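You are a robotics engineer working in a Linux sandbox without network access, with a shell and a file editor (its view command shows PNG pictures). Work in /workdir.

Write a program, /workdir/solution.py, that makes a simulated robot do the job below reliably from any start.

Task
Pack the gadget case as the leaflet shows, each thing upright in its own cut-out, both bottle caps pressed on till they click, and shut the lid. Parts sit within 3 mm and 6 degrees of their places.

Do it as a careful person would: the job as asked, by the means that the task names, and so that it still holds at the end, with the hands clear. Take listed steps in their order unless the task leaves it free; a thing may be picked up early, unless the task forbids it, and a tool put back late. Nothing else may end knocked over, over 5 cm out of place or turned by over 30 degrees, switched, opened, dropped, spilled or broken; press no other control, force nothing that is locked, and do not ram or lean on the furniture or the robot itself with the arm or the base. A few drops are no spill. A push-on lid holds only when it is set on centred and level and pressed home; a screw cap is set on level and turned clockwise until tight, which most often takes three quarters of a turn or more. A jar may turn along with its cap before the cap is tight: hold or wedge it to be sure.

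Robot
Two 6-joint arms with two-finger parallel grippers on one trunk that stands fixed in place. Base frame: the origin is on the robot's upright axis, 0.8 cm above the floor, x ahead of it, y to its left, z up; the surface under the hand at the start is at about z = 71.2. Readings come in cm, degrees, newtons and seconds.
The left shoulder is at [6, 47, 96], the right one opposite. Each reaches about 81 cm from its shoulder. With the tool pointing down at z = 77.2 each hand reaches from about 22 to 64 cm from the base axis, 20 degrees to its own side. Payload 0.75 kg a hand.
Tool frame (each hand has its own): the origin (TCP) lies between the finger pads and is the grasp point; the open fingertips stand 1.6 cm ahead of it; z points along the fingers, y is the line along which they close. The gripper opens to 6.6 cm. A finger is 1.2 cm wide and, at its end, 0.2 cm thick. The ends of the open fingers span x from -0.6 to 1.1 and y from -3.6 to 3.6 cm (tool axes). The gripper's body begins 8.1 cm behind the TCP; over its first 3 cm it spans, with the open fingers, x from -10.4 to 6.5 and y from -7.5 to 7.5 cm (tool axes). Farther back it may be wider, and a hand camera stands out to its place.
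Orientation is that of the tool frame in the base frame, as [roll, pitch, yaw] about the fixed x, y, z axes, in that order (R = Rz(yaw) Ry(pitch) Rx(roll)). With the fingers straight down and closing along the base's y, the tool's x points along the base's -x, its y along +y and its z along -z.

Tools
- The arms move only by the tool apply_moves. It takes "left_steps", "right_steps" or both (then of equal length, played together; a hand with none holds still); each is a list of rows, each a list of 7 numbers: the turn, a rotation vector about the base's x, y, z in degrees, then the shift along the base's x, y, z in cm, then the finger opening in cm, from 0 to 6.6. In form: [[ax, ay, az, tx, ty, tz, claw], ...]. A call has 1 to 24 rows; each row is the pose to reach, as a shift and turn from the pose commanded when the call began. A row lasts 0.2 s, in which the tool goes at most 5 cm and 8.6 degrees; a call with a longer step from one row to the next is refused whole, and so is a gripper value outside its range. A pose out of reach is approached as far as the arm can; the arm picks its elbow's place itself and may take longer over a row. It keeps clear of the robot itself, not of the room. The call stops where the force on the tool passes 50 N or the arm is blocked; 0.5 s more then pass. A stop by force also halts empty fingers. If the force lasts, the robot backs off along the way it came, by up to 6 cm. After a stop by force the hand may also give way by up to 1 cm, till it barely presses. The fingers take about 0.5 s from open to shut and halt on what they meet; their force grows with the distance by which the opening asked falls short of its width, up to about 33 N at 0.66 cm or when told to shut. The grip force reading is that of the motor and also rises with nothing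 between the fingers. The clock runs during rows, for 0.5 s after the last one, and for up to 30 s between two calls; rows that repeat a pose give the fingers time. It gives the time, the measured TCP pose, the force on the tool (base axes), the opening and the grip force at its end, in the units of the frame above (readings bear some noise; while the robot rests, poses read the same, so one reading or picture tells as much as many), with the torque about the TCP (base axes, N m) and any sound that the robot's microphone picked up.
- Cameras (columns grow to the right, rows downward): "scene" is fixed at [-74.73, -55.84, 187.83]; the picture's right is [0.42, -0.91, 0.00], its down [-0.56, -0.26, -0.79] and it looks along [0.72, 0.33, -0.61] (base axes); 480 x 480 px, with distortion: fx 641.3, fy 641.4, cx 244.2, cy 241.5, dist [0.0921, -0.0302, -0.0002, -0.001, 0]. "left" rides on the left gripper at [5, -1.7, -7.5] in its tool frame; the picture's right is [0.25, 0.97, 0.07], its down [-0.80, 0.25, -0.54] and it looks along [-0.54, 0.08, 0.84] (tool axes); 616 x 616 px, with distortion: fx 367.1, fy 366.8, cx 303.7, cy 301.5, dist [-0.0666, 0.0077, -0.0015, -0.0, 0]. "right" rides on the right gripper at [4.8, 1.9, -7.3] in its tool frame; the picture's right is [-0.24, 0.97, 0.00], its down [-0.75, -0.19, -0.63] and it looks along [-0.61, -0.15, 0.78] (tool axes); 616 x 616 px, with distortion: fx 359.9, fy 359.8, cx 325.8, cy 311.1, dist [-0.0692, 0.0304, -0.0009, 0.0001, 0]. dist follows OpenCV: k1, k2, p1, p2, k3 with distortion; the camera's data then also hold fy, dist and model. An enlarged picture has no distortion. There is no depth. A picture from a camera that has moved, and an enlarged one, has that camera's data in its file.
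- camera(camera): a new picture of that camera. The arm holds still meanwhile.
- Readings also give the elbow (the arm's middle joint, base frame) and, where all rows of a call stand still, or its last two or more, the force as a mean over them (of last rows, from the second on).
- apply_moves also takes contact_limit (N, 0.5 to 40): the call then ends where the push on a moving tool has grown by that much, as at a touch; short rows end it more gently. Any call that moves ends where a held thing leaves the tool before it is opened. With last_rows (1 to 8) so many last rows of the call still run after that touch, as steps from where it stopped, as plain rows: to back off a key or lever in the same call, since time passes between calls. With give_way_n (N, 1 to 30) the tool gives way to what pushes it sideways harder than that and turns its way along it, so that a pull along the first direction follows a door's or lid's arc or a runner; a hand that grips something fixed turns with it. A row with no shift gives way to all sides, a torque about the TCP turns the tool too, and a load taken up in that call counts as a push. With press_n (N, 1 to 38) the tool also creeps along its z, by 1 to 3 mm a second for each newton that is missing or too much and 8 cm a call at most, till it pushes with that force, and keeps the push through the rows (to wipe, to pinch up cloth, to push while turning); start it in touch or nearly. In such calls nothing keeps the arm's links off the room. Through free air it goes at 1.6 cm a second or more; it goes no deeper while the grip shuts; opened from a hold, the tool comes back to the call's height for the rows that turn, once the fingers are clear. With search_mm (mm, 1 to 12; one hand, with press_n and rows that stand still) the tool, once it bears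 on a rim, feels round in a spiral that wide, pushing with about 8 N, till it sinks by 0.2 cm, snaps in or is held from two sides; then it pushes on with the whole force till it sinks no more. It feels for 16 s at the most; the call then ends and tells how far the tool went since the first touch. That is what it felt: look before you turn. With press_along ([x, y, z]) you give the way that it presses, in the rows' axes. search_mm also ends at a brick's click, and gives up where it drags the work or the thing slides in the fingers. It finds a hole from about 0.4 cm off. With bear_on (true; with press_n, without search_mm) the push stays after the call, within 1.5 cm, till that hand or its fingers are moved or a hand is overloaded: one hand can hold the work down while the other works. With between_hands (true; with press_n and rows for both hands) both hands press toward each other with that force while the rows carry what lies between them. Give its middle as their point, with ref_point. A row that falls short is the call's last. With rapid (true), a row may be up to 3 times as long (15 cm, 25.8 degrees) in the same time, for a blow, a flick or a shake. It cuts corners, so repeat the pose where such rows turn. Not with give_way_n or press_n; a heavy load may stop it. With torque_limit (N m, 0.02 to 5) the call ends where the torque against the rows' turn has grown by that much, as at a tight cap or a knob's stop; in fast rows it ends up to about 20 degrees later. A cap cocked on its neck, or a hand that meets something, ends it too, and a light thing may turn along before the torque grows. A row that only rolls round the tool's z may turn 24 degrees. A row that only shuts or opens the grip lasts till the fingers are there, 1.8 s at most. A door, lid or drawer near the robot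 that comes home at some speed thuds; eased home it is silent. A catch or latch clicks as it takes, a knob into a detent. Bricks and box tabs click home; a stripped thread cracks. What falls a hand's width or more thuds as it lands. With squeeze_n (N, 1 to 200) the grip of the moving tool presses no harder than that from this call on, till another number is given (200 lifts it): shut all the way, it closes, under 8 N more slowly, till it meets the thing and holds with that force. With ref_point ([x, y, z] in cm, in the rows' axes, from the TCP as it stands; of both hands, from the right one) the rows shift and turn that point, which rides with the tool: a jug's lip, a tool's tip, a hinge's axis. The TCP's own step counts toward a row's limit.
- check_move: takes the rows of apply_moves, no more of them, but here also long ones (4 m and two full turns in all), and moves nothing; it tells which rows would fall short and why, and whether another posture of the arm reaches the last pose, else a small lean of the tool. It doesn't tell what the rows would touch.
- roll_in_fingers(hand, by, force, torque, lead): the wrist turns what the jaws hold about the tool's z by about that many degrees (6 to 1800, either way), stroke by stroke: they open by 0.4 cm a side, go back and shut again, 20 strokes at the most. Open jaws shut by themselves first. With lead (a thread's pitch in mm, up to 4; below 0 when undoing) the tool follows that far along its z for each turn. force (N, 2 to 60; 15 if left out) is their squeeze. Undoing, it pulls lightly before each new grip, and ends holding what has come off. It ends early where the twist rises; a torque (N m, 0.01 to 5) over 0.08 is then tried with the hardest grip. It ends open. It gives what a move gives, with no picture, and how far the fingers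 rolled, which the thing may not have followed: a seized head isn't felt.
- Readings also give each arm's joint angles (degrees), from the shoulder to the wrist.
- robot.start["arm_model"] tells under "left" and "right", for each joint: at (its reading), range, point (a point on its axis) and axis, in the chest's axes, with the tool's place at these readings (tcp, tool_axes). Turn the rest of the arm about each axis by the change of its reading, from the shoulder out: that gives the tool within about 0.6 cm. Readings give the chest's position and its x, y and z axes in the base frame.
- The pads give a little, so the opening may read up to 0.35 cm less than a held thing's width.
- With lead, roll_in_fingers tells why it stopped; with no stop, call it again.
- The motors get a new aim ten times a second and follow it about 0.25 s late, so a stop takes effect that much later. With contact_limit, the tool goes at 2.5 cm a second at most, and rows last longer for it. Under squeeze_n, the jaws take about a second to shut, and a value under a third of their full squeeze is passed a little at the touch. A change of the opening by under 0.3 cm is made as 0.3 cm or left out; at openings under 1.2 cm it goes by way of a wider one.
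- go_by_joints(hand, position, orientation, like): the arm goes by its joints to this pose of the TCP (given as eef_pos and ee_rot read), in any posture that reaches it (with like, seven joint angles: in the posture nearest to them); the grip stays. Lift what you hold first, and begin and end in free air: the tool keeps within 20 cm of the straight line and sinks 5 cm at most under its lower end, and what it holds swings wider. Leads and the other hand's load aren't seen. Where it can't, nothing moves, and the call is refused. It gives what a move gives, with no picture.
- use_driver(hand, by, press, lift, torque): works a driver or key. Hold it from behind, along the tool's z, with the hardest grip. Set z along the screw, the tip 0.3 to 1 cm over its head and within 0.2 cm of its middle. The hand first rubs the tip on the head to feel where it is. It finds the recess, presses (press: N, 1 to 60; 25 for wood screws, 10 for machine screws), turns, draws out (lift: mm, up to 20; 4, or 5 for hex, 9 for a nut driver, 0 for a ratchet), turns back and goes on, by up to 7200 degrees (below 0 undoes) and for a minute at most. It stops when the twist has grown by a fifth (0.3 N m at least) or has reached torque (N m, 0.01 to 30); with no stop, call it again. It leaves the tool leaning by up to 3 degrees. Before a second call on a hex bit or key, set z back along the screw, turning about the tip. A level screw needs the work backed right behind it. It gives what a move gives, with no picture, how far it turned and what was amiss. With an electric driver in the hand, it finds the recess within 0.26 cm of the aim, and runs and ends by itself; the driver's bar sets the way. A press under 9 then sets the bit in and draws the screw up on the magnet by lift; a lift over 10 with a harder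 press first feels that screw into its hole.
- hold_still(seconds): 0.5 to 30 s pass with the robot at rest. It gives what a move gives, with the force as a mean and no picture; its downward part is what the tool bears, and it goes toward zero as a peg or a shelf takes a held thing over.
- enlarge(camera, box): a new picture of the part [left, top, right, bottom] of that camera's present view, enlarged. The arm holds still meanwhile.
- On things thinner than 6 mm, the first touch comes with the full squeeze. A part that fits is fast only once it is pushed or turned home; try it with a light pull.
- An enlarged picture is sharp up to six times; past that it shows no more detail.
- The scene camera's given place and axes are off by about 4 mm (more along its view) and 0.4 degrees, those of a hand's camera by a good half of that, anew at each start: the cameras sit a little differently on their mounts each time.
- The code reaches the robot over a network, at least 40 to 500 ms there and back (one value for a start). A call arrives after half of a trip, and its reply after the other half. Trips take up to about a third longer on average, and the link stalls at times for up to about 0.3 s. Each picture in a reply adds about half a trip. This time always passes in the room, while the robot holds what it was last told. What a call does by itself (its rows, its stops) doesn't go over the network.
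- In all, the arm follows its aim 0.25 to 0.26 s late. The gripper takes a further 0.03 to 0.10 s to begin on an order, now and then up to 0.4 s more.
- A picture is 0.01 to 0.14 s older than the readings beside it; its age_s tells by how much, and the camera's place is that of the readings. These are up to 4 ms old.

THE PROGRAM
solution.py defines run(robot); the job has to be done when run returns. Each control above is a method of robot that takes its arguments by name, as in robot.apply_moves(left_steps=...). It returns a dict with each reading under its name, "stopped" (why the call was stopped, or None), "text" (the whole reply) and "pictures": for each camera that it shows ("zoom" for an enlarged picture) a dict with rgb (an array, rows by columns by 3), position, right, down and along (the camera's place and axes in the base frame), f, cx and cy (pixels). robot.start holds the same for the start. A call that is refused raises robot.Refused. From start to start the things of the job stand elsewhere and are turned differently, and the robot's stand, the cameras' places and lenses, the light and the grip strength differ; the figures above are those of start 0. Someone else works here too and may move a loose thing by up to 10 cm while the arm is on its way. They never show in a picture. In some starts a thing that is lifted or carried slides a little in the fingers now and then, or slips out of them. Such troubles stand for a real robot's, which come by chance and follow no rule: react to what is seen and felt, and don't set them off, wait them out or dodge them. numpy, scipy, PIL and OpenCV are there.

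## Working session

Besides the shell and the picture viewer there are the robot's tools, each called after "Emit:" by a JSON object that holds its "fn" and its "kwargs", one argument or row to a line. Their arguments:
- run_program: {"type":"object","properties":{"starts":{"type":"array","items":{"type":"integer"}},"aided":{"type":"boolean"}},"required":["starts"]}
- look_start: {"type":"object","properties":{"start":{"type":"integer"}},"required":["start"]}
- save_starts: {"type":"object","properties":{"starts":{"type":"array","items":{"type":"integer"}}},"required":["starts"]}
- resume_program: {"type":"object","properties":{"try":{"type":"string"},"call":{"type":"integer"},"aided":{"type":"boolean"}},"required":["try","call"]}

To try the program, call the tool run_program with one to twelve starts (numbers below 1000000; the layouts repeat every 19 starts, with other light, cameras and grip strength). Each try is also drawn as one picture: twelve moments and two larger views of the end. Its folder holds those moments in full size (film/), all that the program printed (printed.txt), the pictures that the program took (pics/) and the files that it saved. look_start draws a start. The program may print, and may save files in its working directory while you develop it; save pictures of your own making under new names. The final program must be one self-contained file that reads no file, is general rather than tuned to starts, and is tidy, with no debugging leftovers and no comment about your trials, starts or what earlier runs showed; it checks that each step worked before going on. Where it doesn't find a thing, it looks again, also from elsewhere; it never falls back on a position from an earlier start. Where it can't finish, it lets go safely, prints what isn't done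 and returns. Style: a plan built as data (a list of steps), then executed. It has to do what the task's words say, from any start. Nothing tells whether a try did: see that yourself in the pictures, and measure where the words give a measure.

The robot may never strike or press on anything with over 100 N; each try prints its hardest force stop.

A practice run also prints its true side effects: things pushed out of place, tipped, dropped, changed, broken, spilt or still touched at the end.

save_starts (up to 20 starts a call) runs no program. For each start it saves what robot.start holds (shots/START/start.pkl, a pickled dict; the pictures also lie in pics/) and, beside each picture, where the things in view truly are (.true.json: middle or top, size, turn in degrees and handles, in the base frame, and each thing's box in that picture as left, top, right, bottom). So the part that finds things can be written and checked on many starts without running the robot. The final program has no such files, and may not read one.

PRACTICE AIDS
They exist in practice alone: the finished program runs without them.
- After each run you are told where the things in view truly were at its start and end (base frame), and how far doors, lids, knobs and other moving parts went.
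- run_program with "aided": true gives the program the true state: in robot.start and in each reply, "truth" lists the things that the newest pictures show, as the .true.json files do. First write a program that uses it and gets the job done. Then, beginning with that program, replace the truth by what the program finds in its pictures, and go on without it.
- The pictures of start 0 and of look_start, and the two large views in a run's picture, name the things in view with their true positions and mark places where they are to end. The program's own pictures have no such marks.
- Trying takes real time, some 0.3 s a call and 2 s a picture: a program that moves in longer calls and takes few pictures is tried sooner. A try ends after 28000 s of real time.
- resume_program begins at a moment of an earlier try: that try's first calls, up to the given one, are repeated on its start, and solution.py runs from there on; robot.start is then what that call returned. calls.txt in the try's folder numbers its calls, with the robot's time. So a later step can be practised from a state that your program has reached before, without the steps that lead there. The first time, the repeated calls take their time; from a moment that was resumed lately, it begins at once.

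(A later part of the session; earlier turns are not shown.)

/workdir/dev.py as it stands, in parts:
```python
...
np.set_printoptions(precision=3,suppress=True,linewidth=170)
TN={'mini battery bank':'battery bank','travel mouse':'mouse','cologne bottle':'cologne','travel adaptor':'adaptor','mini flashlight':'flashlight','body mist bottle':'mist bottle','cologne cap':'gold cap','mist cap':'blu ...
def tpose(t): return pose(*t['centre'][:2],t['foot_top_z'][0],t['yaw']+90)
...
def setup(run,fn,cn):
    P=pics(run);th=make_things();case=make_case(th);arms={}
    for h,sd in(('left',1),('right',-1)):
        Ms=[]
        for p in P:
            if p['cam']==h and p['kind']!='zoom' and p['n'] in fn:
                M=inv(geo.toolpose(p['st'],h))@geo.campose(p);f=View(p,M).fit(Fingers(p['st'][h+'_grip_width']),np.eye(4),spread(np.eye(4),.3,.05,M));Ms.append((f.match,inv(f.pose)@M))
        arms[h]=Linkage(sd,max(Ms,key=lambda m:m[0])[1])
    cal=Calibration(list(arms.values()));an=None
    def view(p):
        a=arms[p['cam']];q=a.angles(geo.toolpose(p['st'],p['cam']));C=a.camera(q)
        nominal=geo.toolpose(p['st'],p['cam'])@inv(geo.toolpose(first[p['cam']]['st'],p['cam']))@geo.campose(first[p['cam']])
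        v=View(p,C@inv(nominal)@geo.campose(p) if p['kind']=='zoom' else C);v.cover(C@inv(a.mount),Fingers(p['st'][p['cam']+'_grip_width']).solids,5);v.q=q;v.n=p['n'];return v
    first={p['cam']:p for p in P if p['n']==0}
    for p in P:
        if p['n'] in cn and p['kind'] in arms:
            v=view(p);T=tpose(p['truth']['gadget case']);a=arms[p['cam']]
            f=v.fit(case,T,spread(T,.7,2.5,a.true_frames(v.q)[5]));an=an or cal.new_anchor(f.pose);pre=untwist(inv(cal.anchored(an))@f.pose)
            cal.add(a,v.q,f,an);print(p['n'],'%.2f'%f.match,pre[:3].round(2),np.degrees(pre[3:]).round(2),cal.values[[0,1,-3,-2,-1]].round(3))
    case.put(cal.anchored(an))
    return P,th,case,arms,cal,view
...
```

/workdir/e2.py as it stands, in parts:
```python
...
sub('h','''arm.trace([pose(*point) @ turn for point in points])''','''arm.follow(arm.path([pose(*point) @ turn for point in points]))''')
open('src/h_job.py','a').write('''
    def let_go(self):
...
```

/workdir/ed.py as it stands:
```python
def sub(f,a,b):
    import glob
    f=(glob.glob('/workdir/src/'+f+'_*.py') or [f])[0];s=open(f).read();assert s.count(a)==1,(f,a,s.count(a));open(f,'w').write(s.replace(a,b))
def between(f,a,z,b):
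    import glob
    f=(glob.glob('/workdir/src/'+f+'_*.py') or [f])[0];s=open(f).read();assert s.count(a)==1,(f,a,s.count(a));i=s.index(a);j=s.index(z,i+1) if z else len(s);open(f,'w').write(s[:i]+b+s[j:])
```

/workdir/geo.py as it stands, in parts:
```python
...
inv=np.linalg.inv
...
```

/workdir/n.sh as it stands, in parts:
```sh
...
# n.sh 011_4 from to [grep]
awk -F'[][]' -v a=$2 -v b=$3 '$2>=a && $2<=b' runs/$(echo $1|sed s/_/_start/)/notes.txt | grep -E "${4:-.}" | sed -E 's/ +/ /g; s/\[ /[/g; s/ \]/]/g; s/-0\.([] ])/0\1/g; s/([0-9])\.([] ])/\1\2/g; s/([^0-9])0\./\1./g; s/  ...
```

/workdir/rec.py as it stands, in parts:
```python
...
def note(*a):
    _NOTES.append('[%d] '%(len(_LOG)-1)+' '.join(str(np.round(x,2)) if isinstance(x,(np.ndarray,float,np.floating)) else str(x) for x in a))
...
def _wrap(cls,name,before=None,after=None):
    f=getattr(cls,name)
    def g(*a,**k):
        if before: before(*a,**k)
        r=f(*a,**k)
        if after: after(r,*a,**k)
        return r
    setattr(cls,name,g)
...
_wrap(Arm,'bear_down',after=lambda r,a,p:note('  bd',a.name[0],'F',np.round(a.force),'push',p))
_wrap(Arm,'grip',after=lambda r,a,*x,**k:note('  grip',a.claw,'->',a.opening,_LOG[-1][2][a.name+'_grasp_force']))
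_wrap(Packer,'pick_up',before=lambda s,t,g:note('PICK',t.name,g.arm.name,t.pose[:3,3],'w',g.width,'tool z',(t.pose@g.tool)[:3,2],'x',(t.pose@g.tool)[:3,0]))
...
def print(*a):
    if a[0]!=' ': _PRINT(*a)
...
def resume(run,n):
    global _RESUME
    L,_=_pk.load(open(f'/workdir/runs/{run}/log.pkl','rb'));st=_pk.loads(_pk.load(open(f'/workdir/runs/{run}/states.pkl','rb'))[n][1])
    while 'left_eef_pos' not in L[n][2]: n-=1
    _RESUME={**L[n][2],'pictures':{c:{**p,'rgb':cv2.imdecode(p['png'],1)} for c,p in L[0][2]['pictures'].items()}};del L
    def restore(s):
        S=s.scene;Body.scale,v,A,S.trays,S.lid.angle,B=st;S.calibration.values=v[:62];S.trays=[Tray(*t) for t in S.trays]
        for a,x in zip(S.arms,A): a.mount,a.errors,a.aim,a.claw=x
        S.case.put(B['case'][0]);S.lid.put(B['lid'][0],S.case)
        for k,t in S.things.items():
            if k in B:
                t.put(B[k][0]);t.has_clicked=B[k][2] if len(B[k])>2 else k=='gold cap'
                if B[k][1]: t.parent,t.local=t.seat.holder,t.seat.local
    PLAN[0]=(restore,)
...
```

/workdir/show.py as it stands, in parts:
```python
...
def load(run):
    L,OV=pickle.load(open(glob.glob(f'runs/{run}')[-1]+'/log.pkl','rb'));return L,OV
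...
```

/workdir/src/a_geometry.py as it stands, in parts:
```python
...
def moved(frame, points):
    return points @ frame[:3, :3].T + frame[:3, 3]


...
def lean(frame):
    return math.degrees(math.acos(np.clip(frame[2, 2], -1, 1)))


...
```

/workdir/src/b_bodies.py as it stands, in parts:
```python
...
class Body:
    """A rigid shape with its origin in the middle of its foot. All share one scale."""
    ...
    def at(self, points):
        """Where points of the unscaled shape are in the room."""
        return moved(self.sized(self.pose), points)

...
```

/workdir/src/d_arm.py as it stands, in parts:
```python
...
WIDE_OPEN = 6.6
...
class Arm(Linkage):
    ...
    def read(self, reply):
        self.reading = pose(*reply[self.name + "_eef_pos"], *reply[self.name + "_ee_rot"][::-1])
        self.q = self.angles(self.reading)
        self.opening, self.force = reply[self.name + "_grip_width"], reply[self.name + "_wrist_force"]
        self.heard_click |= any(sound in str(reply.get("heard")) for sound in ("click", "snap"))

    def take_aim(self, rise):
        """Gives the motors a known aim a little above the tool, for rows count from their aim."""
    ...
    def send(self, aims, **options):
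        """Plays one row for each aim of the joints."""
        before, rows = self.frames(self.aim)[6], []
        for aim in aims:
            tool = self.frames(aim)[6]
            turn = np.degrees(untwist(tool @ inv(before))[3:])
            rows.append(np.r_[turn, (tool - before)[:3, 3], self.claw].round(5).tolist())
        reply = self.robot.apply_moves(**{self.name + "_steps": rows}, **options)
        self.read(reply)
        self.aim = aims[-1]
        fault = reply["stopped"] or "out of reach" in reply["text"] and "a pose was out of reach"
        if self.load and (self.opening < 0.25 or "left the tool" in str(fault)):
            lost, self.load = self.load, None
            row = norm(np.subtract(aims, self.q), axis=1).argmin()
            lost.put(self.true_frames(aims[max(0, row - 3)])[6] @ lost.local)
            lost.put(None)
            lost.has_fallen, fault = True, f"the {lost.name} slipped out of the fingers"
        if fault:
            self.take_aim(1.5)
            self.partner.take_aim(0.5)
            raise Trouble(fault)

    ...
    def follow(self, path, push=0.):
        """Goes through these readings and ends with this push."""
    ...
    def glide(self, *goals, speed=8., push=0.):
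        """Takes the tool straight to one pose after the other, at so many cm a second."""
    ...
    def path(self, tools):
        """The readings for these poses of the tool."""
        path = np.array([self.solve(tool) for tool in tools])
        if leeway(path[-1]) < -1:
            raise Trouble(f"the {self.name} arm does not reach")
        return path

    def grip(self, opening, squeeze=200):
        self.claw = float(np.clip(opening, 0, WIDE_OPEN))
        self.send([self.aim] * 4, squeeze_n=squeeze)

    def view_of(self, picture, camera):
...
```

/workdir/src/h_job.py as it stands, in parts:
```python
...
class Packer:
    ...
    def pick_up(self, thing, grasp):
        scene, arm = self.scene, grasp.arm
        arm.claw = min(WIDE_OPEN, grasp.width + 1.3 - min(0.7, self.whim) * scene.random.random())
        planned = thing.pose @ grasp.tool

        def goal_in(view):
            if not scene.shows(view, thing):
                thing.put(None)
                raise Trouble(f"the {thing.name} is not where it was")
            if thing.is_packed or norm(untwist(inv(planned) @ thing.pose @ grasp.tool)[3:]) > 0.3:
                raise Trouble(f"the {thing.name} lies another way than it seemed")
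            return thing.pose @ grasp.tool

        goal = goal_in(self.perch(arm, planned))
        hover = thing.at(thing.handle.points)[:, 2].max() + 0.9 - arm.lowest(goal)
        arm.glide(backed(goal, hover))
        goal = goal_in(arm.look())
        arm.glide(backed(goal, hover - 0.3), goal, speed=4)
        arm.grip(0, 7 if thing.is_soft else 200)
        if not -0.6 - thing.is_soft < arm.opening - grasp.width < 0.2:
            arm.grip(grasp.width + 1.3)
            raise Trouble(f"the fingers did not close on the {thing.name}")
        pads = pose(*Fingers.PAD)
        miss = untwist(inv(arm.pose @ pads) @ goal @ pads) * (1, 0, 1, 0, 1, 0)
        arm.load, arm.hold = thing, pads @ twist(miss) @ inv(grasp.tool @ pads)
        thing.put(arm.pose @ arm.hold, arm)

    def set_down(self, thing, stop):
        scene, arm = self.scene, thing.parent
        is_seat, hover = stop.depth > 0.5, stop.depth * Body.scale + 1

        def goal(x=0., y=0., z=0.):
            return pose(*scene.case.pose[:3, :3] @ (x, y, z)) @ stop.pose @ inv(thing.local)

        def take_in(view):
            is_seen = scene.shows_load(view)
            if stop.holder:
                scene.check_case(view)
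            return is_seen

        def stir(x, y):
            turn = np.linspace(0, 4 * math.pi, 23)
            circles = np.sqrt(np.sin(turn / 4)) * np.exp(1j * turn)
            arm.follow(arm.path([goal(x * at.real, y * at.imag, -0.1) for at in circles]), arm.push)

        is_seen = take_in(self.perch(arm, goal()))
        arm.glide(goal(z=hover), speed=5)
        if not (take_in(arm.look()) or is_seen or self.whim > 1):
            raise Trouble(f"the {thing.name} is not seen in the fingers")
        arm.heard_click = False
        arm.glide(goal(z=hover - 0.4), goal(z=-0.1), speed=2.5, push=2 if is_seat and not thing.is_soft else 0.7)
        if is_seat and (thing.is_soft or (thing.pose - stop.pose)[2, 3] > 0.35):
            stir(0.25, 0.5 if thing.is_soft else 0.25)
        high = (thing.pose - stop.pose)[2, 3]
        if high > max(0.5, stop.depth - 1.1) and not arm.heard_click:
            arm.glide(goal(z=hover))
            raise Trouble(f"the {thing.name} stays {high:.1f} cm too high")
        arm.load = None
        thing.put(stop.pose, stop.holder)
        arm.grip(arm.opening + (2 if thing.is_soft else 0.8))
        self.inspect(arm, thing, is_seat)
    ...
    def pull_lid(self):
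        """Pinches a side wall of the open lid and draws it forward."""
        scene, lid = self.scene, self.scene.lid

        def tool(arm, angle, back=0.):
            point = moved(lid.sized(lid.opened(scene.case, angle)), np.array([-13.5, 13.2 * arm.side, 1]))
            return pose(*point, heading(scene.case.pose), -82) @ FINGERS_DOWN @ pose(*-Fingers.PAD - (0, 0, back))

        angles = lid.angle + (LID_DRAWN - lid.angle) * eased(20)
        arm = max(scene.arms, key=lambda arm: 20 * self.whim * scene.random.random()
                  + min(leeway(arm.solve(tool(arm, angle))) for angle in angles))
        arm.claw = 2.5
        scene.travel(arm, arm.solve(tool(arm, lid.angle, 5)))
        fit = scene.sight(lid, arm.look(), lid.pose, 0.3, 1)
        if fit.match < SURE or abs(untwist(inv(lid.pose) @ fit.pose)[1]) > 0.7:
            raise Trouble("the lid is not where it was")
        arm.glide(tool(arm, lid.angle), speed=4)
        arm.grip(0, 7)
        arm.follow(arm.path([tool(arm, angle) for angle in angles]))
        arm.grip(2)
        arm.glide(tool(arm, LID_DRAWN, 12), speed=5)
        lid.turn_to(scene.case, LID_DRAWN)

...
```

```bash
cd /workdir && cat n.sh; grep -E 'TROUBLE|STEP|LID|REPLY|PICK|PUT|PRESS' runs/025_start39/notes.txt | awk -F'[][]' '$2>340' | cut -c1-170; cat > t33.py <<'E'
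# true offset of the insert in the case frame round each release
import sys,glob,pickle,re
from dev import *
for r in sorted(glob.glob('runs/02[0-9]_start*')+glob.glob('runs/0[3-9]*_start*')):
    if len(sys.argv)>1 and not any(a in r for a in sys.argv[1:]): continue
    try: N=open(r+'/notes.txt').read().split('\n')
    except: continue
    idx=[i for i,l in enumerate(N) if 'PUT insert case' in l and 'depth 1.3' in l]
    if not idx: continue
    L,_=pickle.load(open(r+'/log.pkl','rb'))
    def T(n,name):
        while n>=0:
            if isinstance(L[n][2],dict):
                for t in L[n][2].get('truth') or []:
                    if name in t['name']: return t
            n-=1
    for i in idx:
        for l in N[i+1:i+40]:
            if 'PUT' in l or 'PICK' in l: break
            if ' st ' in l:
                n=int(l[1:l.index(']')]);arm='left' if ' st l' in l else 'right';out=[]
                for m in (n-2,n-1,n,n+1):
                    c,t=T(m,'gadget case'),T(m,'insert')
                    if c is None or t is None: continue
                    C=tpose(c);I=tpose(t);d=inv(C)@I
                    out.append('%s l%.0f'%(np.round(d[:3,3],2),lean(d)))
                print(r[5:],n,arm[0],'w %.2f f %.1f'%(L[n][2][arm+'_grip_width'],L[n][2][arm+'_grasp_force']),'sz',T(n,'insert')['size'][:2],*out,(L[n+1][2].get('stopped') or '')[60:80])
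                break
E
grep -n "def tpose" -A12 dev.py; python - <<'E'
import pickle
L,_=pickle.load(open('/workdir/runs/025_start39/log.pkl','rb'))
for n in (364,366,367):
  print([t for t in L[n][2]['truth'] if 'insert' in t['name'] or 'gadget' in t['name']])
E
```

```text
#!/bin/sh
# n.sh 011_4 from to [grep]
awk -F'[][]' -v a=$2 -v b=$3 '$2>=a && $2<=b' runs/$(echo $1|sed s/_/_start/)/notes.txt | grep -E "${4:-.}" | sed -E 's/ +/ /g; s/\[ /[/g; s/ \]/]/g; s/-0\.([] ])/0\1/g; s/([0-9])\.([] ])/\1\2/g; s/([^0-9])0\./\1./g; s/ fit v[0-9]+//; s/ miss//'
[344] REPLY None ['heard: snap']
[347] STEP pack
[347] PICK insert right [ 55.73 -27.19  72.07] w 4.83 tool z [ 0.   -0.09 -1.  ] x [ 0.09 -0.99  0.09]
[357] PUT insert case [-4.2   0.    3.72] 0 depth 1.3
[367] REPLY stopped in row 2 (right hand): the force on the tool passed its limit at 121 N (the readings are from after the stop); the commanded pose is now the measured 
[369] TROUBLE stopped in row 2 (right hand): the force on the tool passed its limit at 121 N (the readings are from after the stop); the commanded pose is now the measure
[369] PICK insert left [39.6   2.14 75.31] w 4.83 tool z [ 0.01 -0.17 -0.98] x [-0.06  0.98 -0.17]
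[379] PUT insert case [-4.2   0.    3.72] 0 depth 1.3
[399] PICK insert left [38.78  2.21 75.87] w 4.83 tool z [-0.17 -0.01 -0.98] x [-0.06  1.   -0.  ]
[405] PUT insert case [-4.2   0.    3.72] 0 depth 1.3
[425] PICK insert left [38.54  2.2  75.88] w 4.83 tool z [-0.2  -0.11 -0.97] x [-0.09  0.99 -0.09]
[431] PUT insert case [-4.2   0.    3.72] 0 depth 1.3
[451] PICK insert left [38.37  2.37 75.78] w 4.83 tool z [-0.21 -0.01 -0.98] x [ 0.06 -1.    0.  ]
[459] PUT insert case [-4.2   0.    3.72] 0 depth 1.3
[479] PICK insert left [37.97  2.97 76.03] w 4.83 tool z [-0.13 -0.   -0.99] x [-0.05  1.    0.  ]
[485] PUT insert case [-4.2   0.    3.72] 0 depth 1.3
[493] REPLY stopped in row 3 (left hand): the force on the tool passed its limit at 50 N (the readings are from after the stop); the commanded pose is now the measured on
[495] TROUBLE stopped in row 3 (left hand): the force on the tool passed its limit at 50 N (the readings are from after the stop); the commanded pose is now the measured 
[495] PRESS insert
[510] TROUBLE the case is not to be seen
[510] PICK insert left [39.36  2.79 75.39] w 4.83 tool z [ 0.01 -0.17 -0.98] x [-0.04  0.98 -0.17]
[511] REPLY None ['heard: thud']
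[512] TROUBLE the insert is not where it was
[536] PICK insert left [38.2  17.38 76.27] w 4.83 tool z [ 0.01 -0.23 -0.97] x [ 0.28 -0.93  0.22]
[544] PUT insert case [-4.2   0.    3.72] 0 depth 1.3
[552] REPLY stopped in row 3 (left hand): the force on the tool passed its limit at 50 N (the readings are from after the stop); the commanded pose is now the measured on
[554] TROUBLE stopped in row 3 (left hand): the force on the tool passed its limit at 50 N (the readings are from after the stop); the commanded pose is now the measured 
[554] PICK insert left [40.12  3.6  75.36] w 4.83 tool z [ 0.  0. -1.] x [-0.09  1.    0.  ]
[563] PUT insert case [-4.2   0.    3.72] 0 depth 1.3
[573] STEP pack
[573] PICK earbud case left [50.44 27.55 72.02] w 4.25 tool z [-0. -0. -1.] x [ 0.58  0.81 -0.  ]
[580] PUT earbud case insert [0.   9.23 0.3 ] 0 depth 0.8
[590] STEP pack
[590] PICK mint tin left [38.96 28.41 71.97] w 4.83 tool z [-0.19  0.17 -0.97] x [-0.73  0.63  0.26]
[592] TROUBLE the mint tin is not where it was
[606] PICK mint tin left [38.12 32.79 71.95] w 4.83 tool z [-0.24  0.25 -0.94] x [ 0.65 -0.68 -0.34]
[615] PUT mint tin insert [  0.   -10.18   0.3 ] 0 depth 0.8
[621] TROUBLE the mint tin has slid in the fingers
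[621] PUT mint tin insert [  0.   -10.18   0.3 ] 0 depth 0.8
[629] STEP pack
[629] PICK card reader right [ 35.37 -25.1   71.99] w 2.13 tool z [ 0.35 -0.36 -0.87] x [ 0.6  -0.63  0.5 ]
[638] PUT card reader insert [0.   3.96 0.3 ] 0 depth 0.8
[647] STEP pack
[647] PICK cable reel left [32.3  35.05 72.  ] w 4.25 tool z [-0.02  0.08 -1.  ] x [ 0.25 -0.96 -0.09]
[657] PUT cable reel insert [ 0.  -4.6  0.3] -165 depth 0.8
[667] STEP shut_lid
[671] LID 105
[680] LID 70
[685] LID 55
[689] TROUBLE something is in the way of the left hand
[695] LID 55
[705] LID 1
[705] PRESS lid
[722] REPLY None ['heard: click']
[729] LID 0
7:def tpose(t): return pose(*t['centre'][:2],t['foot_top_z'][0],t['yaw']+90)
8-def draw(v,items,crop=None,size=300,gamma=.7):
9-    """items: (body,pose,others)"""
10-    E=[(b.edges(T,v.eye,o),T) for b,T,o in items]
11-    if crop:
12-        uv=v.project(items[0][0].sized(items[0][1]),np.concatenate([s.points for s in items[0][0].solids])).clip(0,len(v.rgb));c=(uv.min(0)+uv.max(0))/2;h=np.ptp(uv,axis=0).max()/2*crop+4
13-    else: c=np.array(v.rgb.shape[:2])/2;h=c[0]
14-    k=size/2/h;M=np.array([[-k,0,k*c[0]+size/2],[0,-k,k*c[1]+size/2]])
15-    im=cv2.warpAffine((255*(v.rgb/255)**gamma*(1-(1-v.open[...,None])*[.25,.25,0])).astype(np.uint8),M,(size,size),flags=cv2.INTER_CUBIC)
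16-    for e,T in E:
17-        for u,s,w in zip(v.project(T,e.points)@M[:,:2].T+M[:,2],e.side,e.weight):
18-            if abs(u).max()<1e4: cv2.circle(im,tuple((u*16).astype(int)),14,(0,255,0) if w<.5 else (255,0,255) if s==0 else (255,0,0),-1,cv2.LINE_AA,4)
19-    return im
[{'name': 'gadget case', 'centre': [43.0, 2.0, 73.7], 'size': [25.8, 18.5, 4.8], 'yaw': -87.0, 'tilt': 0, 'foot_top_z': [71.3, 76.2]}, {'name': 'foam insert', 'centre': [38.9, 1.8, 79.2], 'size': [24.9, 9.5, 3.9], 'yaw': -86.0, 'tilt': 0, 'foot_top_z': [77.2, 81.2]}]
[{'name': 'gadget case', 'centre': [43.0, 2.0, 73.7], 'size': [25.8, 18.5, 4.8], 'yaw': -87.0, 'tilt': 0, 'foot_top_z': [71.3, 76.1]}, {'name': 'foam insert', 'centre': [38.7, 1.7, 77.2], 'size': [24.9, 9.5, 3.9], 'yaw': -86.0, 'tilt': 7, 'foot_top_z': [74.7, 79.6]}]
[{'name': 'gadget case', 'centre': [43.0, 2.0, 73.7], 'size': [25.8, 18.5, 4.8], 'yaw': -87.0, 'tilt': 0, 'foot_top_z': [71.3, 76.2]}, {'name': 'foam insert', 'centre': [38.3, 1.7, 77.3], 'size': [24.9, 9.5, 3.9], 'yaw': -87.0, 'tilt': 10, 'foot_top_z': [74.6, 80.1]}]
```

```bash
cd /workdir && python - <<'E'
import re
s=open('t33.py').read()
s=s.replace("C=tpose(c);I=tpose(t);d=inv(C)@I\n                    out.append('%s l%.0f'%(np.round(d[:3,3],2),lean(d)))",
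"C=tpose(c);k=c['size'][0]/26.8;d=moved(inv(C),np.array(t['centre']))-k*np.array([-4.2,0,5.72])\n                    out.append('%5.2f %5.2f %5.2f t%-2d|'%(*d,t['tilt']))").replace("'sz',T(n,'insert')['size'][:2],","'s%.2f'%k,")
open('t33.py','w').write(s)
E
time python t33.py 020 021 022 023 024 025
```

```text
023_start28 475 l w 4.45 f 5.7 s1.00 -0.09  0.38  1.88 t1 |  0.16  0.03  0.58 t2 |  0.04 -0.05  0.08 t0 |  0.04 -0.05  0.08 t0 | 
023_start29 405 r w 4.14 f 4.9 s0.93 -0.09 -0.01  1.96 t0 |  0.01 -0.00  0.46 t3 | -0.08 -0.11  0.06 t0 | -0.08 -0.11  0.06 t0 | 
023_start30 402 l w 4.33 f 5.0 s0.94  0.05 -0.06  2.04 t1 |  0.15 -0.08  0.44 t2 |  0.15 -0.08  0.34 t4 |  0.05 -0.06  0.04 t0 | 
023_start33 386 r w 4.28 f 4.0 s0.95 -0.10 -0.05  2.06 t1 |  0.02  0.03  0.46 t2 |  0.11  0.01  0.06 t0 | -0.01 -0.07  0.06 t0 | 
024_start27 39 r w 4.29 f 4.6 s0.94 -0.06  0.27  2.34 t1 |  0.03  0.07  0.64 t3 | -0.07  0.07  0.14 t0 | -0.07  0.07  0.04 t0 | 
025_start32 394 r w 4.44 f 5.5 s0.99 -0.04 -0.09  2.32 t1 | -0.05  0.11  0.12 t0 | -0.04 -0.09  0.12 t0 | -0.04 -0.09  0.12 t0 | 
025_start35 471 l w 4.42 f 5.8 s0.99 -0.15  0.18  2.44 t1 | -0.16  0.08  0.14 t0 |  0.04 -0.11  0.04 t0 |  0.04 -0.11  0.04 t0 | 
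025_start36 426 r w 4.32 f 4.4 s0.94 -0.03  0.17  2.50 t1 |  0.16 -0.03  0.50 t1 | -0.04 -0.13  0.20 t1 | -0.04 -0.13  0.00 t0 | 
025_start38 408 r w 4.39 f 5.2 s0.96  0.04 -0.62  2.51 t1 |  0.18 -0.37  1.01 t1 |  0.02 -1.25  0.31 t5 |  0.02 -1.25  0.21 t5 | 
025_start38 436 l w 4.37 f 5.0 s0.96 -0.02 -0.02  2.21 t0 | -0.02 -0.02  0.01 t0 |  0.07  0.01  0.01 t0 |  0.07  0.01  0.01 t0 | 
025_start39 366 r w 4.18 f 5.8 s0.96 -0.06  0.01  2.39 t0 | -0.16  0.02  0.49 t5 | -0.27 -0.07  0.39 t7 | -0.67 -0.05  0.49 t10| its limit at 121 N (
025_start39 386 l w 4.25 f 5.6 s0.96 -0.16  0.12  2.19 t0 | -0.27 -0.07  0.49 t5 | -0.17 -0.08  0.29 t7 | -0.67 -0.05  0.59 t10| 
025_start39 412 l w 4.22 f 5.4 s0.96 -0.16  0.12  2.39 t0 | -0.07 -0.09  0.49 t5 | -0.16  0.02  0.49 t5 | -0.66  0.05  0.59 t10| 
025_start39 438 l w 4.20 f 5.5 s0.96 -0.16  0.12  2.29 t0 | -0.16  0.02  0.39 t6 | -0.26  0.13  0.39 t6 | -0.66  0.05  0.49 t10| 
025_start39 466 l w 4.18 f 4.9 s0.96 -0.35  0.23  2.39 t0 | -0.25  0.23  0.99 t6 | -0.36  0.03  0.69 t3 | -0.66  0.05  0.59 t10| 
025_start39 492 l w 4.20 f 6.0 s0.96 -0.04  0.51  2.39 t0 | -0.16  0.02  0.59 t3 | -0.06 -0.06  0.39 t6 | -0.66  0.06  0.49 t10| ts limit at 50 N (th
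025_start39 551 l w 4.07 f 6.3 s0.96 -0.26  0.18  2.49 t0 |  0.05  0.25  0.99 t6 | -0.18 -0.03  0.79 t2 | -0.98 -0.06  0.49 t12| ts limit at 50 N (th
025_start39 570 l w 4.14 f 4.8 s0.96 -0.06  0.16  2.09 t0 |  0.03  0.05  0.09 t0 |  0.01 -0.15  0.09 t0 | -0.08 -0.04  0.09 t0 | 
025_start40 458 l w 4.22 f 5.1 s0.93 -0.21  0.06  2.19 t0 | -0.12 -0.05  0.49 t4 | -0.21  0.06  0.39 t6 | -0.01  0.04  0.09 t0 | 
real	0m1.490s
user	0m1.078s
sys	0m0.545s
```

```bash
cd /workdir && ./n.sh 025_38 385 412 'case m|insert m|PUT|gl|st ' | cut -c1-120; echo; ./n.sh 025_39 485 520 | awk 'length<140' | grep -v ' shell' | head -60
```

```text
[392] insert m.82 s85 [-.11 -.08 -.1] [0 -.1 0]
[392] insert m.83 s85 [-.11 -.09 -.11] [0 0 0]
[394] insert m.76 s77 [-.01 -.06 .01] [-.2 0 -.1]
[394] insert m.77 s77 [-.01 -.05 .02] [-.3 0 -.1]
[396] PUT insert case [-4.2 0 3.72] 0 depth 1.3
[401] insert m.69 s28 [-.03 -.14 -.05] [1.1 0 .3]
[401] insert m.87 s29 [.18 .64 -.71] [3.1 -.1 .3]
[401] PUT insert case [-4.2 0 3.72] 0 depth 1.3
[404] insert m.88 s28 [-.01 .01 0] [0 .1 .2]
[404] insert m.87 s29 [-.01 .09 -.06] [.1 0 -.1]
[404] case m.44 s18 [-.02 -.17 -.05] [-.2 .1 .1]
[404] case m.59 s16 [.18 -.24 -.07] [-.1 .1 1.5]
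[406] insert m.88 s28 [-.01 0 0] [0 .1 .2]
[406] insert m.88 s28 [-.01 .01 -.01] [0 .1 .2]
[406] case m.58 s15 [.01 0 -.02] [0 0 -.2]
[406] case m.60 s15 [-.05 .05 .01] [0 0 -1]
[407] gl r [.12 .24 .73] [.6 -.2 .1] F [-5 -6 8] w 4.39 push .7
[408] st r [.1 -.11 -.16] [-.2 .1 -.4] F [-10 -12 2] w 4.39 push .7
[411] case m.53 s46 [.18 .29 .06] [.3 0 -.4]
[411] case m.69 s47 [.25 .46 .03] [-.1 -.1 -1.4]
[411] insert m.30 s90 [-.07 -.12 -.02] [.6 .2 -.1]
[411] insert m.76 s81 [-.29 -1.24 .13] [-4.5 0 -.3]

[485] grip .0 -> 4.33 4.5
[485] PUT insert case [-4.2 0 3.72] 0 depth 1.3
[486] pa l [-.02 -.02 -.18] [.2 0 .1] F [2 -2 -4] w 4.18
[487] pa l [-.08 .02 -.16] [.2 .3 .2] F [7 -10 -3] w 4.18
[488] insert m.75 s44 [.01 .05 -.05] [0 -.3 .2]
[488] insert m.75 s44 [.01 .05 -.06] [-.1 -.3 .3]
[488] case m.30 s13 [.36 -.06 .1] [-.1 -.4 -.1]
[488] case m.85 s11 [.73 -.52 .03] [-.1 -.1 -.9]
[489] pa l [.11 .17 -.06] [0 -.2 .3] F [-8 8 0] w 4.18
[490] insert m.75 s44 [0 .05 -.05] [-.1 -.1 .3]
[490] insert m.75 s44 [0 .05 -.06] [-.1 -.1 .3]
[490] case m.74 s8 [.03 0 0] [.1 0 -.1]
[490] case m.74 s8 [.02 .01 .01] [.1 0 -.2]
[491] gl l [.08 -.21 .32] [-.3 -.4 -.4] F [1 -1 5] w 4.2 push .7
[492] st l [-.04 -.03 -.11] [.1 0 -.1] F [7 -11 -2] w 4.2 push .7
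[495] PRESS insert
[496] pa l [-.12 .01 -.33] [0 0 -.1] F [1 -2 -5] w 3.39
[497] pa l [.16 .22 -.28] [0 .1 .1] F [8 -11 -3] w 3.32
[498] pa l [-.14 .11 -.31] [.5 .3 0] F [6 -9 -3] w 3.32
[499] case m.07 s28 [-.01 -.02 .03] [0 0 -.1]
[499] case m.14 s25 [.5 -.53 -.01] [-.1 -.1 -.6]
[500] pa l [-.12 .13 -.37] [.4 .1 .2] F [5 -8 -3] w 3.32
[501] pa l [-.03 -.01 -.36] [.7 .3 .2] F [3 -5 -1] w 3.32
[502] case m.14 s115 [-.2 -.02 -.29] [-.1 -.1 1]
[502] case m.16 s119 [.37 .05 -.77] [0 -.1 .8]
[503] pa l [-.08 0 -.13] [.3 .1 0] F [-7 8 -5] w 3.32
[504] case m.18 s119 [-.4 .32 -.07] [-.1 -.2 2.6]
[504] case m.24 s106 [.14 .3 -1.28] [0 0 -.3]
[505] pa l [.07 -.09 -.06] [.1 0 0] F [-2 5 -2] w 3.32
[507] pa l [.08 -.02 -.01] [.2 .1 0] F [0 -1 -3] w 3.32
[509] pa l [.01 .05 -.24] [-.1 .2 .1] F [6 -5 2] w 3.32
[510] TROUBLE the case is not to be seen
[510] PICK insert left [39.36 2.79 75.39] w 4.83 tool z [.01 -.17 -.98] x [-.04 .98 -.17]
[511] REPLY None ['heard: thud']
[511] pa l [-.05 .12 -.01] [-.2 .1 .4] F [-5 7 1] w 5.63
[512] insert m.15 s102 [-.13 -.01 0] [-.1 .9 1]
[512] insert m.26 s96 [.67 .28 .47] [1.5 -.5 4]
[512] TROUBLE the insert is not where it was
[512] SEARCH insert
[513] pa l [.02 0 .14] [-.1 -.1 0] F [1 0 -4] w 6.6
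[514] pa l [.12 -.05 .01] [0 0 0] F [1 1 -4] w 6.6
[516] pa l [0 .01 -.04] [-.2 0 0] F [-7 10 -3] w 6.6
[518] pa l [0 -.03 .05] [-.3 0 0] F [7 -8 0] w 6.6
[519] earbud case m.84 s15 [-.18 .12 -.02] [-.1 0 .2]
[519] earbud case m.85 s15 [-.18 .12 -.03] [-.1 -.2 .7]
[519] earbud case m.00 s0 [0 0 0] [0 0 0]
[519] earbud case m.00 s0 [0 0 0] [0 0 0]
[519] earbud case m.00 s0 [0 0 0] [0 0 0]
[519] earbud case m.00 s0 [0 0 0] [0 0 0]
[519] card reader m.00 s0 [0 0 0] [0 0 0]
[519] card reader m.00 s0 [0 0 0] [0 0 0]
[519] card reader m.00 s0 [0 0 0] [0 0 0]
[519] card reader m.00 s0 [0 0 0] [0 0 0]
[519] card reader m.56 s23 [.06 -.03 -.01] [0 0 .1]
[519] card reader m.57 s23 [.04 -.14 -.09] [0 .3 .5]
[519] cable reel m.71 s23 [-.03 0 -.01] [0 0 0]
[519] cable reel m.71 s23 [-.03 .02 -.03] [0 -.2 -.1]
[519] cable reel m.00 s0 [0 0 0] [0 0 0]
[519] cable reel m.00 s0 [0 0 0] [0 0 0]
[519] cable reel m.00 s0 [0 0 0] [0 0 0]
```

```bash
cd /workdir
grep -n "\.grip(" src/*.py; python - <<'E'
from ed import *
sub('d','''    def grip(self, opening, squeeze=200):
        self.claw = float(np.clip(opening, 0, WIDE_OPEN))
        self.send([self.aim] * 4, squeeze_n=squeeze)
''','''    def open(self, opening):
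        self.claw = float(min(opening, WIDE_OPEN))
        self.send([self.aim] * 4)

    def shut(self, squeeze):
        self.claw = 0.
        self.send([self.aim] * 4, squeeze_n=squeeze)
''')
sub('d','''        if fault:
            self.take_aim(1.5)
''','''        if fault:
            self.read(self.robot.apply_moves(**{self.name + "_steps": [[0] * 6 + [self.claw]] * 3}))
            self.take_aim(1.5)
''')
sub('h','arm.grip(0, 7 if thing.is_soft else 200)','arm.shut(7 if thing.is_soft else 200)')
sub('h','arm.grip(0, 7)','arm.shut(7)')
import re
for f in ('src/h_job.py','src/f_scene.py'):
    s=open(f).read().replace('arm.grip(','arm.open(');open(f,'w').write(s)
sub('h','''        def stir(x, y):
            turn = np.linspace(0, 4 * math.pi, 23)
            circles = np.sqrt(np.sin(turn / 4)) * np.exp(1j * turn)
            arm.follow(arm.path([goal(x * at.real, y * at.imag, -0.1) for at in circles]), arm.push)
''','''        def stir(radius):
            turn = np.linspace(0, 4 * math.pi, 23)
            circles = radius * np.sqrt(np.sin(turn / 4)) * np.exp(1j * turn) + np.linspace(back, 0, 23)
            arm.follow(arm.path([goal(at.real, at.imag, -0.1) for at in circles]), arm.push)
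''')
sub('h','''        is_seat, hover = stop.depth > 0.5, stop.depth * Body.scale + 1
''','''        is_seat, hover = stop.depth > 0.5, stop.depth * Body.scale + 1
        # The insert comes down nearer to the divider than to the front wall, which is the higher.
        back = 0.25 * (is_seat and thing.is_soft)
''')
sub('h','arm.glide(goal(z=hover - 0.4), goal(z=-0.1), speed=2.5, push=2 if is_seat and not thing.is_soft else 0.7)',
'''arm.glide(goal(back, z=hover - 0.4), goal(back, z=-0.1), speed=2.5,
                  push=2 if is_seat and not thing.is_soft else 0.7)''')
sub('h','stir(0.25, 0.5 if thing.is_soft else 0.25)','stir(0.5 if thing.is_soft else 0.25)')
s=open('rec.py').read()
s=s.replace("_wrap(Arm,'grip',after=lambda r,a,*x,**k:note('  grip',a.claw,'->',a.opening,_LOG[-1][2][a.name+'_grasp_force']))","for _n in ('open','shut'): _wrap(Arm,_n,after=lambda r,a,*x,**k:note('  grip',a.claw,'->',a.opening,_LOG[-1][2][a.name+'_grasp_force']))")
open('rec.py','w').write(s)
E
grep -E 'TROUBLE|STEP|LID|REPLY|PICK|PUT|PRESS|SEARCH|EXAM' runs/025_start34/notes.txt | cut -c1-150 | awk -F'[][]' '$2>140'
```

```text
src/f_scene.py:91:            arm.grip(opening)
src/f_scene.py:99:                    arm.grip(WIDE_OPEN)
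src/h_job.py:45:        arm.grip(0, 7 if thing.is_soft else 200)
src/h_job.py:47:            arm.grip(grasp.width + 1.3)
src/h_job.py:86:        arm.grip(arm.opening + (2 if thing.is_soft else 0.8))
src/h_job.py:204:        arm.grip(0, 7)
src/h_job.py:206:        arm.grip(2)
src/h_job.py:263:                    arm.grip(arm.opening + 1)
[149] PUT fast charger case [-4.19 -2.33  0.4 ] 0 depth 1.18
[161] STEP pack
[161] PICK mouse left [58.81 38.43 72.48] w 5.06 tool z [ 0.03 -0.34 -0.94] x [-0.1   0.93 -0.34]
[168] PUT mouse case [-8.4  -9.6   4.85] 105 depth 0.0
[171] REPLY stopped in row 15 (left hand): the held thing left the tool; the commanded pose is now the measured one []
[173] TROUBLE the mouse slipped out of the fingers
[173] SEARCH mouse
[182] EXAMINE mouse [44.59 -5.18 73.97]
[192] EXAMINED (array([44.69, -4.89, 73.13]), 22, 60, False) [1.6  0.99 1.38 1.37]
[192] TROUBLE no arm can take the mouse to its place
[192] TROUBLE no arm can take the mouse to its place
[192] TROUBLE no arm can take the mouse to its place
[192] TROUBLE no arm can take the mouse to its place
[192] TROUBLE no arm can take the mouse to its place
[192] PICK mouse right [44.69 -4.89 73.13] w 5.06 tool z [-0.16  0.07 -0.98] x [ 0.5   0.87 -0.02]
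[200] PUT mouse case [-4.19 -8.37  0.4 ] 0 depth 1.18
[213] STEP pack
[213] PICK folding charger right [ 56.98 -36.22  73.87] w 5.65 tool z [-0.   -0.02 -1.  ] x [-1.   0.1 -0. ]
[222] TROUBLE the fingers did not close on the folding charger
[222] PICK folding charger right [ 56.89 -36.39  74.23] w 5.65 tool z [ 0.29 -0.07 -0.96] x [-0.95  0.08 -0.29]
[230] TROUBLE the fingers did not close on the folding charger
[230] PICK folding charger right [ 56.86 -36.66  73.96] w 5.65 tool z [ 0.09 -0.05 -0.99] x [-0.99  0.11 -0.1 ]
[233] TROUBLE the folding charger is not where it was
[233] SEARCH folding charger
[239] EXAMINE folding charger [ 57.34 -26.97  75.14]
[249] EXAMINED False [0.72 0.7  0.57 0.64]
[249] EXAMINE folding charger [ 53.94 -37.67  74.73]
[259] EXAMINED (array([ 53.86, -37.2 ,  74.5 ]), 79, -107, False) [0.9  0.99 0.82 0.86]
[259] PICK folding charger right [ 53.86 -37.2   74.5 ] w 2.53 tool z [ 0.15 -0.31 -0.94] x [-0.14 -0.95  0.29]
[263] TROUBLE the folding charger is not where it was
[263] SEARCH folding charger
[271] EXAMINE folding charger [ 53.83 -41.77  73.29]
[281] EXAMINED (array([ 54.25, -41.87,  71.97]), 65, 93, False) [1.04 0.88 1.1  1.04]
[281] PICK insert right [ 49.7  -31.78  72.53] w 0.97 tool z [-0. -0. -1.] x [-1.    0.09  0.  ]
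[287] PUT insert None [ 49.15 -30.82  72.22] 175 depth 0.3
[296] PICK insert right [ 49.18 -30.79  72.56] w 0.97 tool z [ 0.17 -0.01 -0.98] x [ 0.98 -0.08  0.17]
[304] PUT insert None [ 49.15 -30.82  72.22] 175 depth 0.3
[313] PICK insert right [ 49.39 -30.65  72.54] w 4.87 tool z [ 0.01  0.09 -1.  ] x [-0.08 -0.99 -0.09]
[320] PUT insert None [ 49.24 -30.66  72.22] -5 depth 0.3
[331] PICK insert right [ 49.51 -30.64  72.42] w 4.87 tool z [-0.   -0.09 -1.  ] x [-0.09 -0.99  0.09]
[339] PUT insert None [ 49.15 -30.82  72.22] -5 depth 0.3
[348] PICK insert right [ 49.18 -30.83  72.52] w 4.87 tool z [-0.    0.01 -1.  ] x [-0.07 -1.   -0.  ]
[354] PUT insert None [ 49.15 -30.82  72.22] 175 depth 0.3
[365] PICK insert right [ 49.22 -30.79  72.43] w 4.87 tool z [ 0.02  0.25 -0.97] x [-0.08 -0.96 -0.26]
[373] PUT insert None [ 49.24 -30.77  72.22] -5 depth 0.3
[384] PICK insert right [ 49.3  -30.82  72.4 ] w 0.97 tool z [-0.09  0.   -1.  ] x [-0.99  0.09  0.09]
[391] PUT insert None [ 49.15 -30.82  72.22] -5 depth 0.3
[400] PICK insert right [ 49.27 -30.8   72.53] w 0.97 tool z [-0.26  0.02 -0.97] x [ 0.96 -0.07 -0.26]
[408] PUT insert None [ 49.15 -30.82  72.22] 175 depth 0.3
[409] REPLY stopped in row 8 (right hand): the held thing left the tool; the commanded pose is now the measured one []
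[411] TROUBLE the insert slipped out of the fingers
[411] SEARCH insert
[419] EXAMINE insert [ 49.07 -30.9   72.64]
[429] EXAMINED (array([ 49.05, -30.89,  72.66]), 1, -4, False) [1.62]
[429] PICK insert right [ 49.05 -30.89  72.66] w 0.97 tool z [ 0.16 -0.01 -0.99] x [-0.99  0.07 -0.16]
[436] PUT insert None [ 49.15 -30.82  72.22] -5 depth 0.3
[445] PICK insert right [ 49.14 -30.82  72.58] w 0.97 tool z [-0.18  0.01 -0.98] x [-0.98  0.08  0.18]
[451] PUT insert None [ 49.15 -30.78  72.22] 176 depth 0.3
[462] PICK insert right [ 49.22 -30.8   72.54] w 4.87 tool z [-0.01 -0.08 -1.  ] x [ 0.08  0.99 -0.08]
[471] PUT insert None [ 49.18 -30.79  72.22] 175 depth 0.3
[480] PICK insert right [ 49.21 -30.73  72.39] w 4.87 tool z [ 0.01  0.08 -1.  ] x [-0.09 -0.99 -0.08]
[488] TROUBLE the insert slipped out of the fingers
[488] STEP let_go
[488] STEP let_go
[488] PUT insert None [ 49.19 -30.72  72.22] -5 depth 0.3
[499] STEP let_go
```

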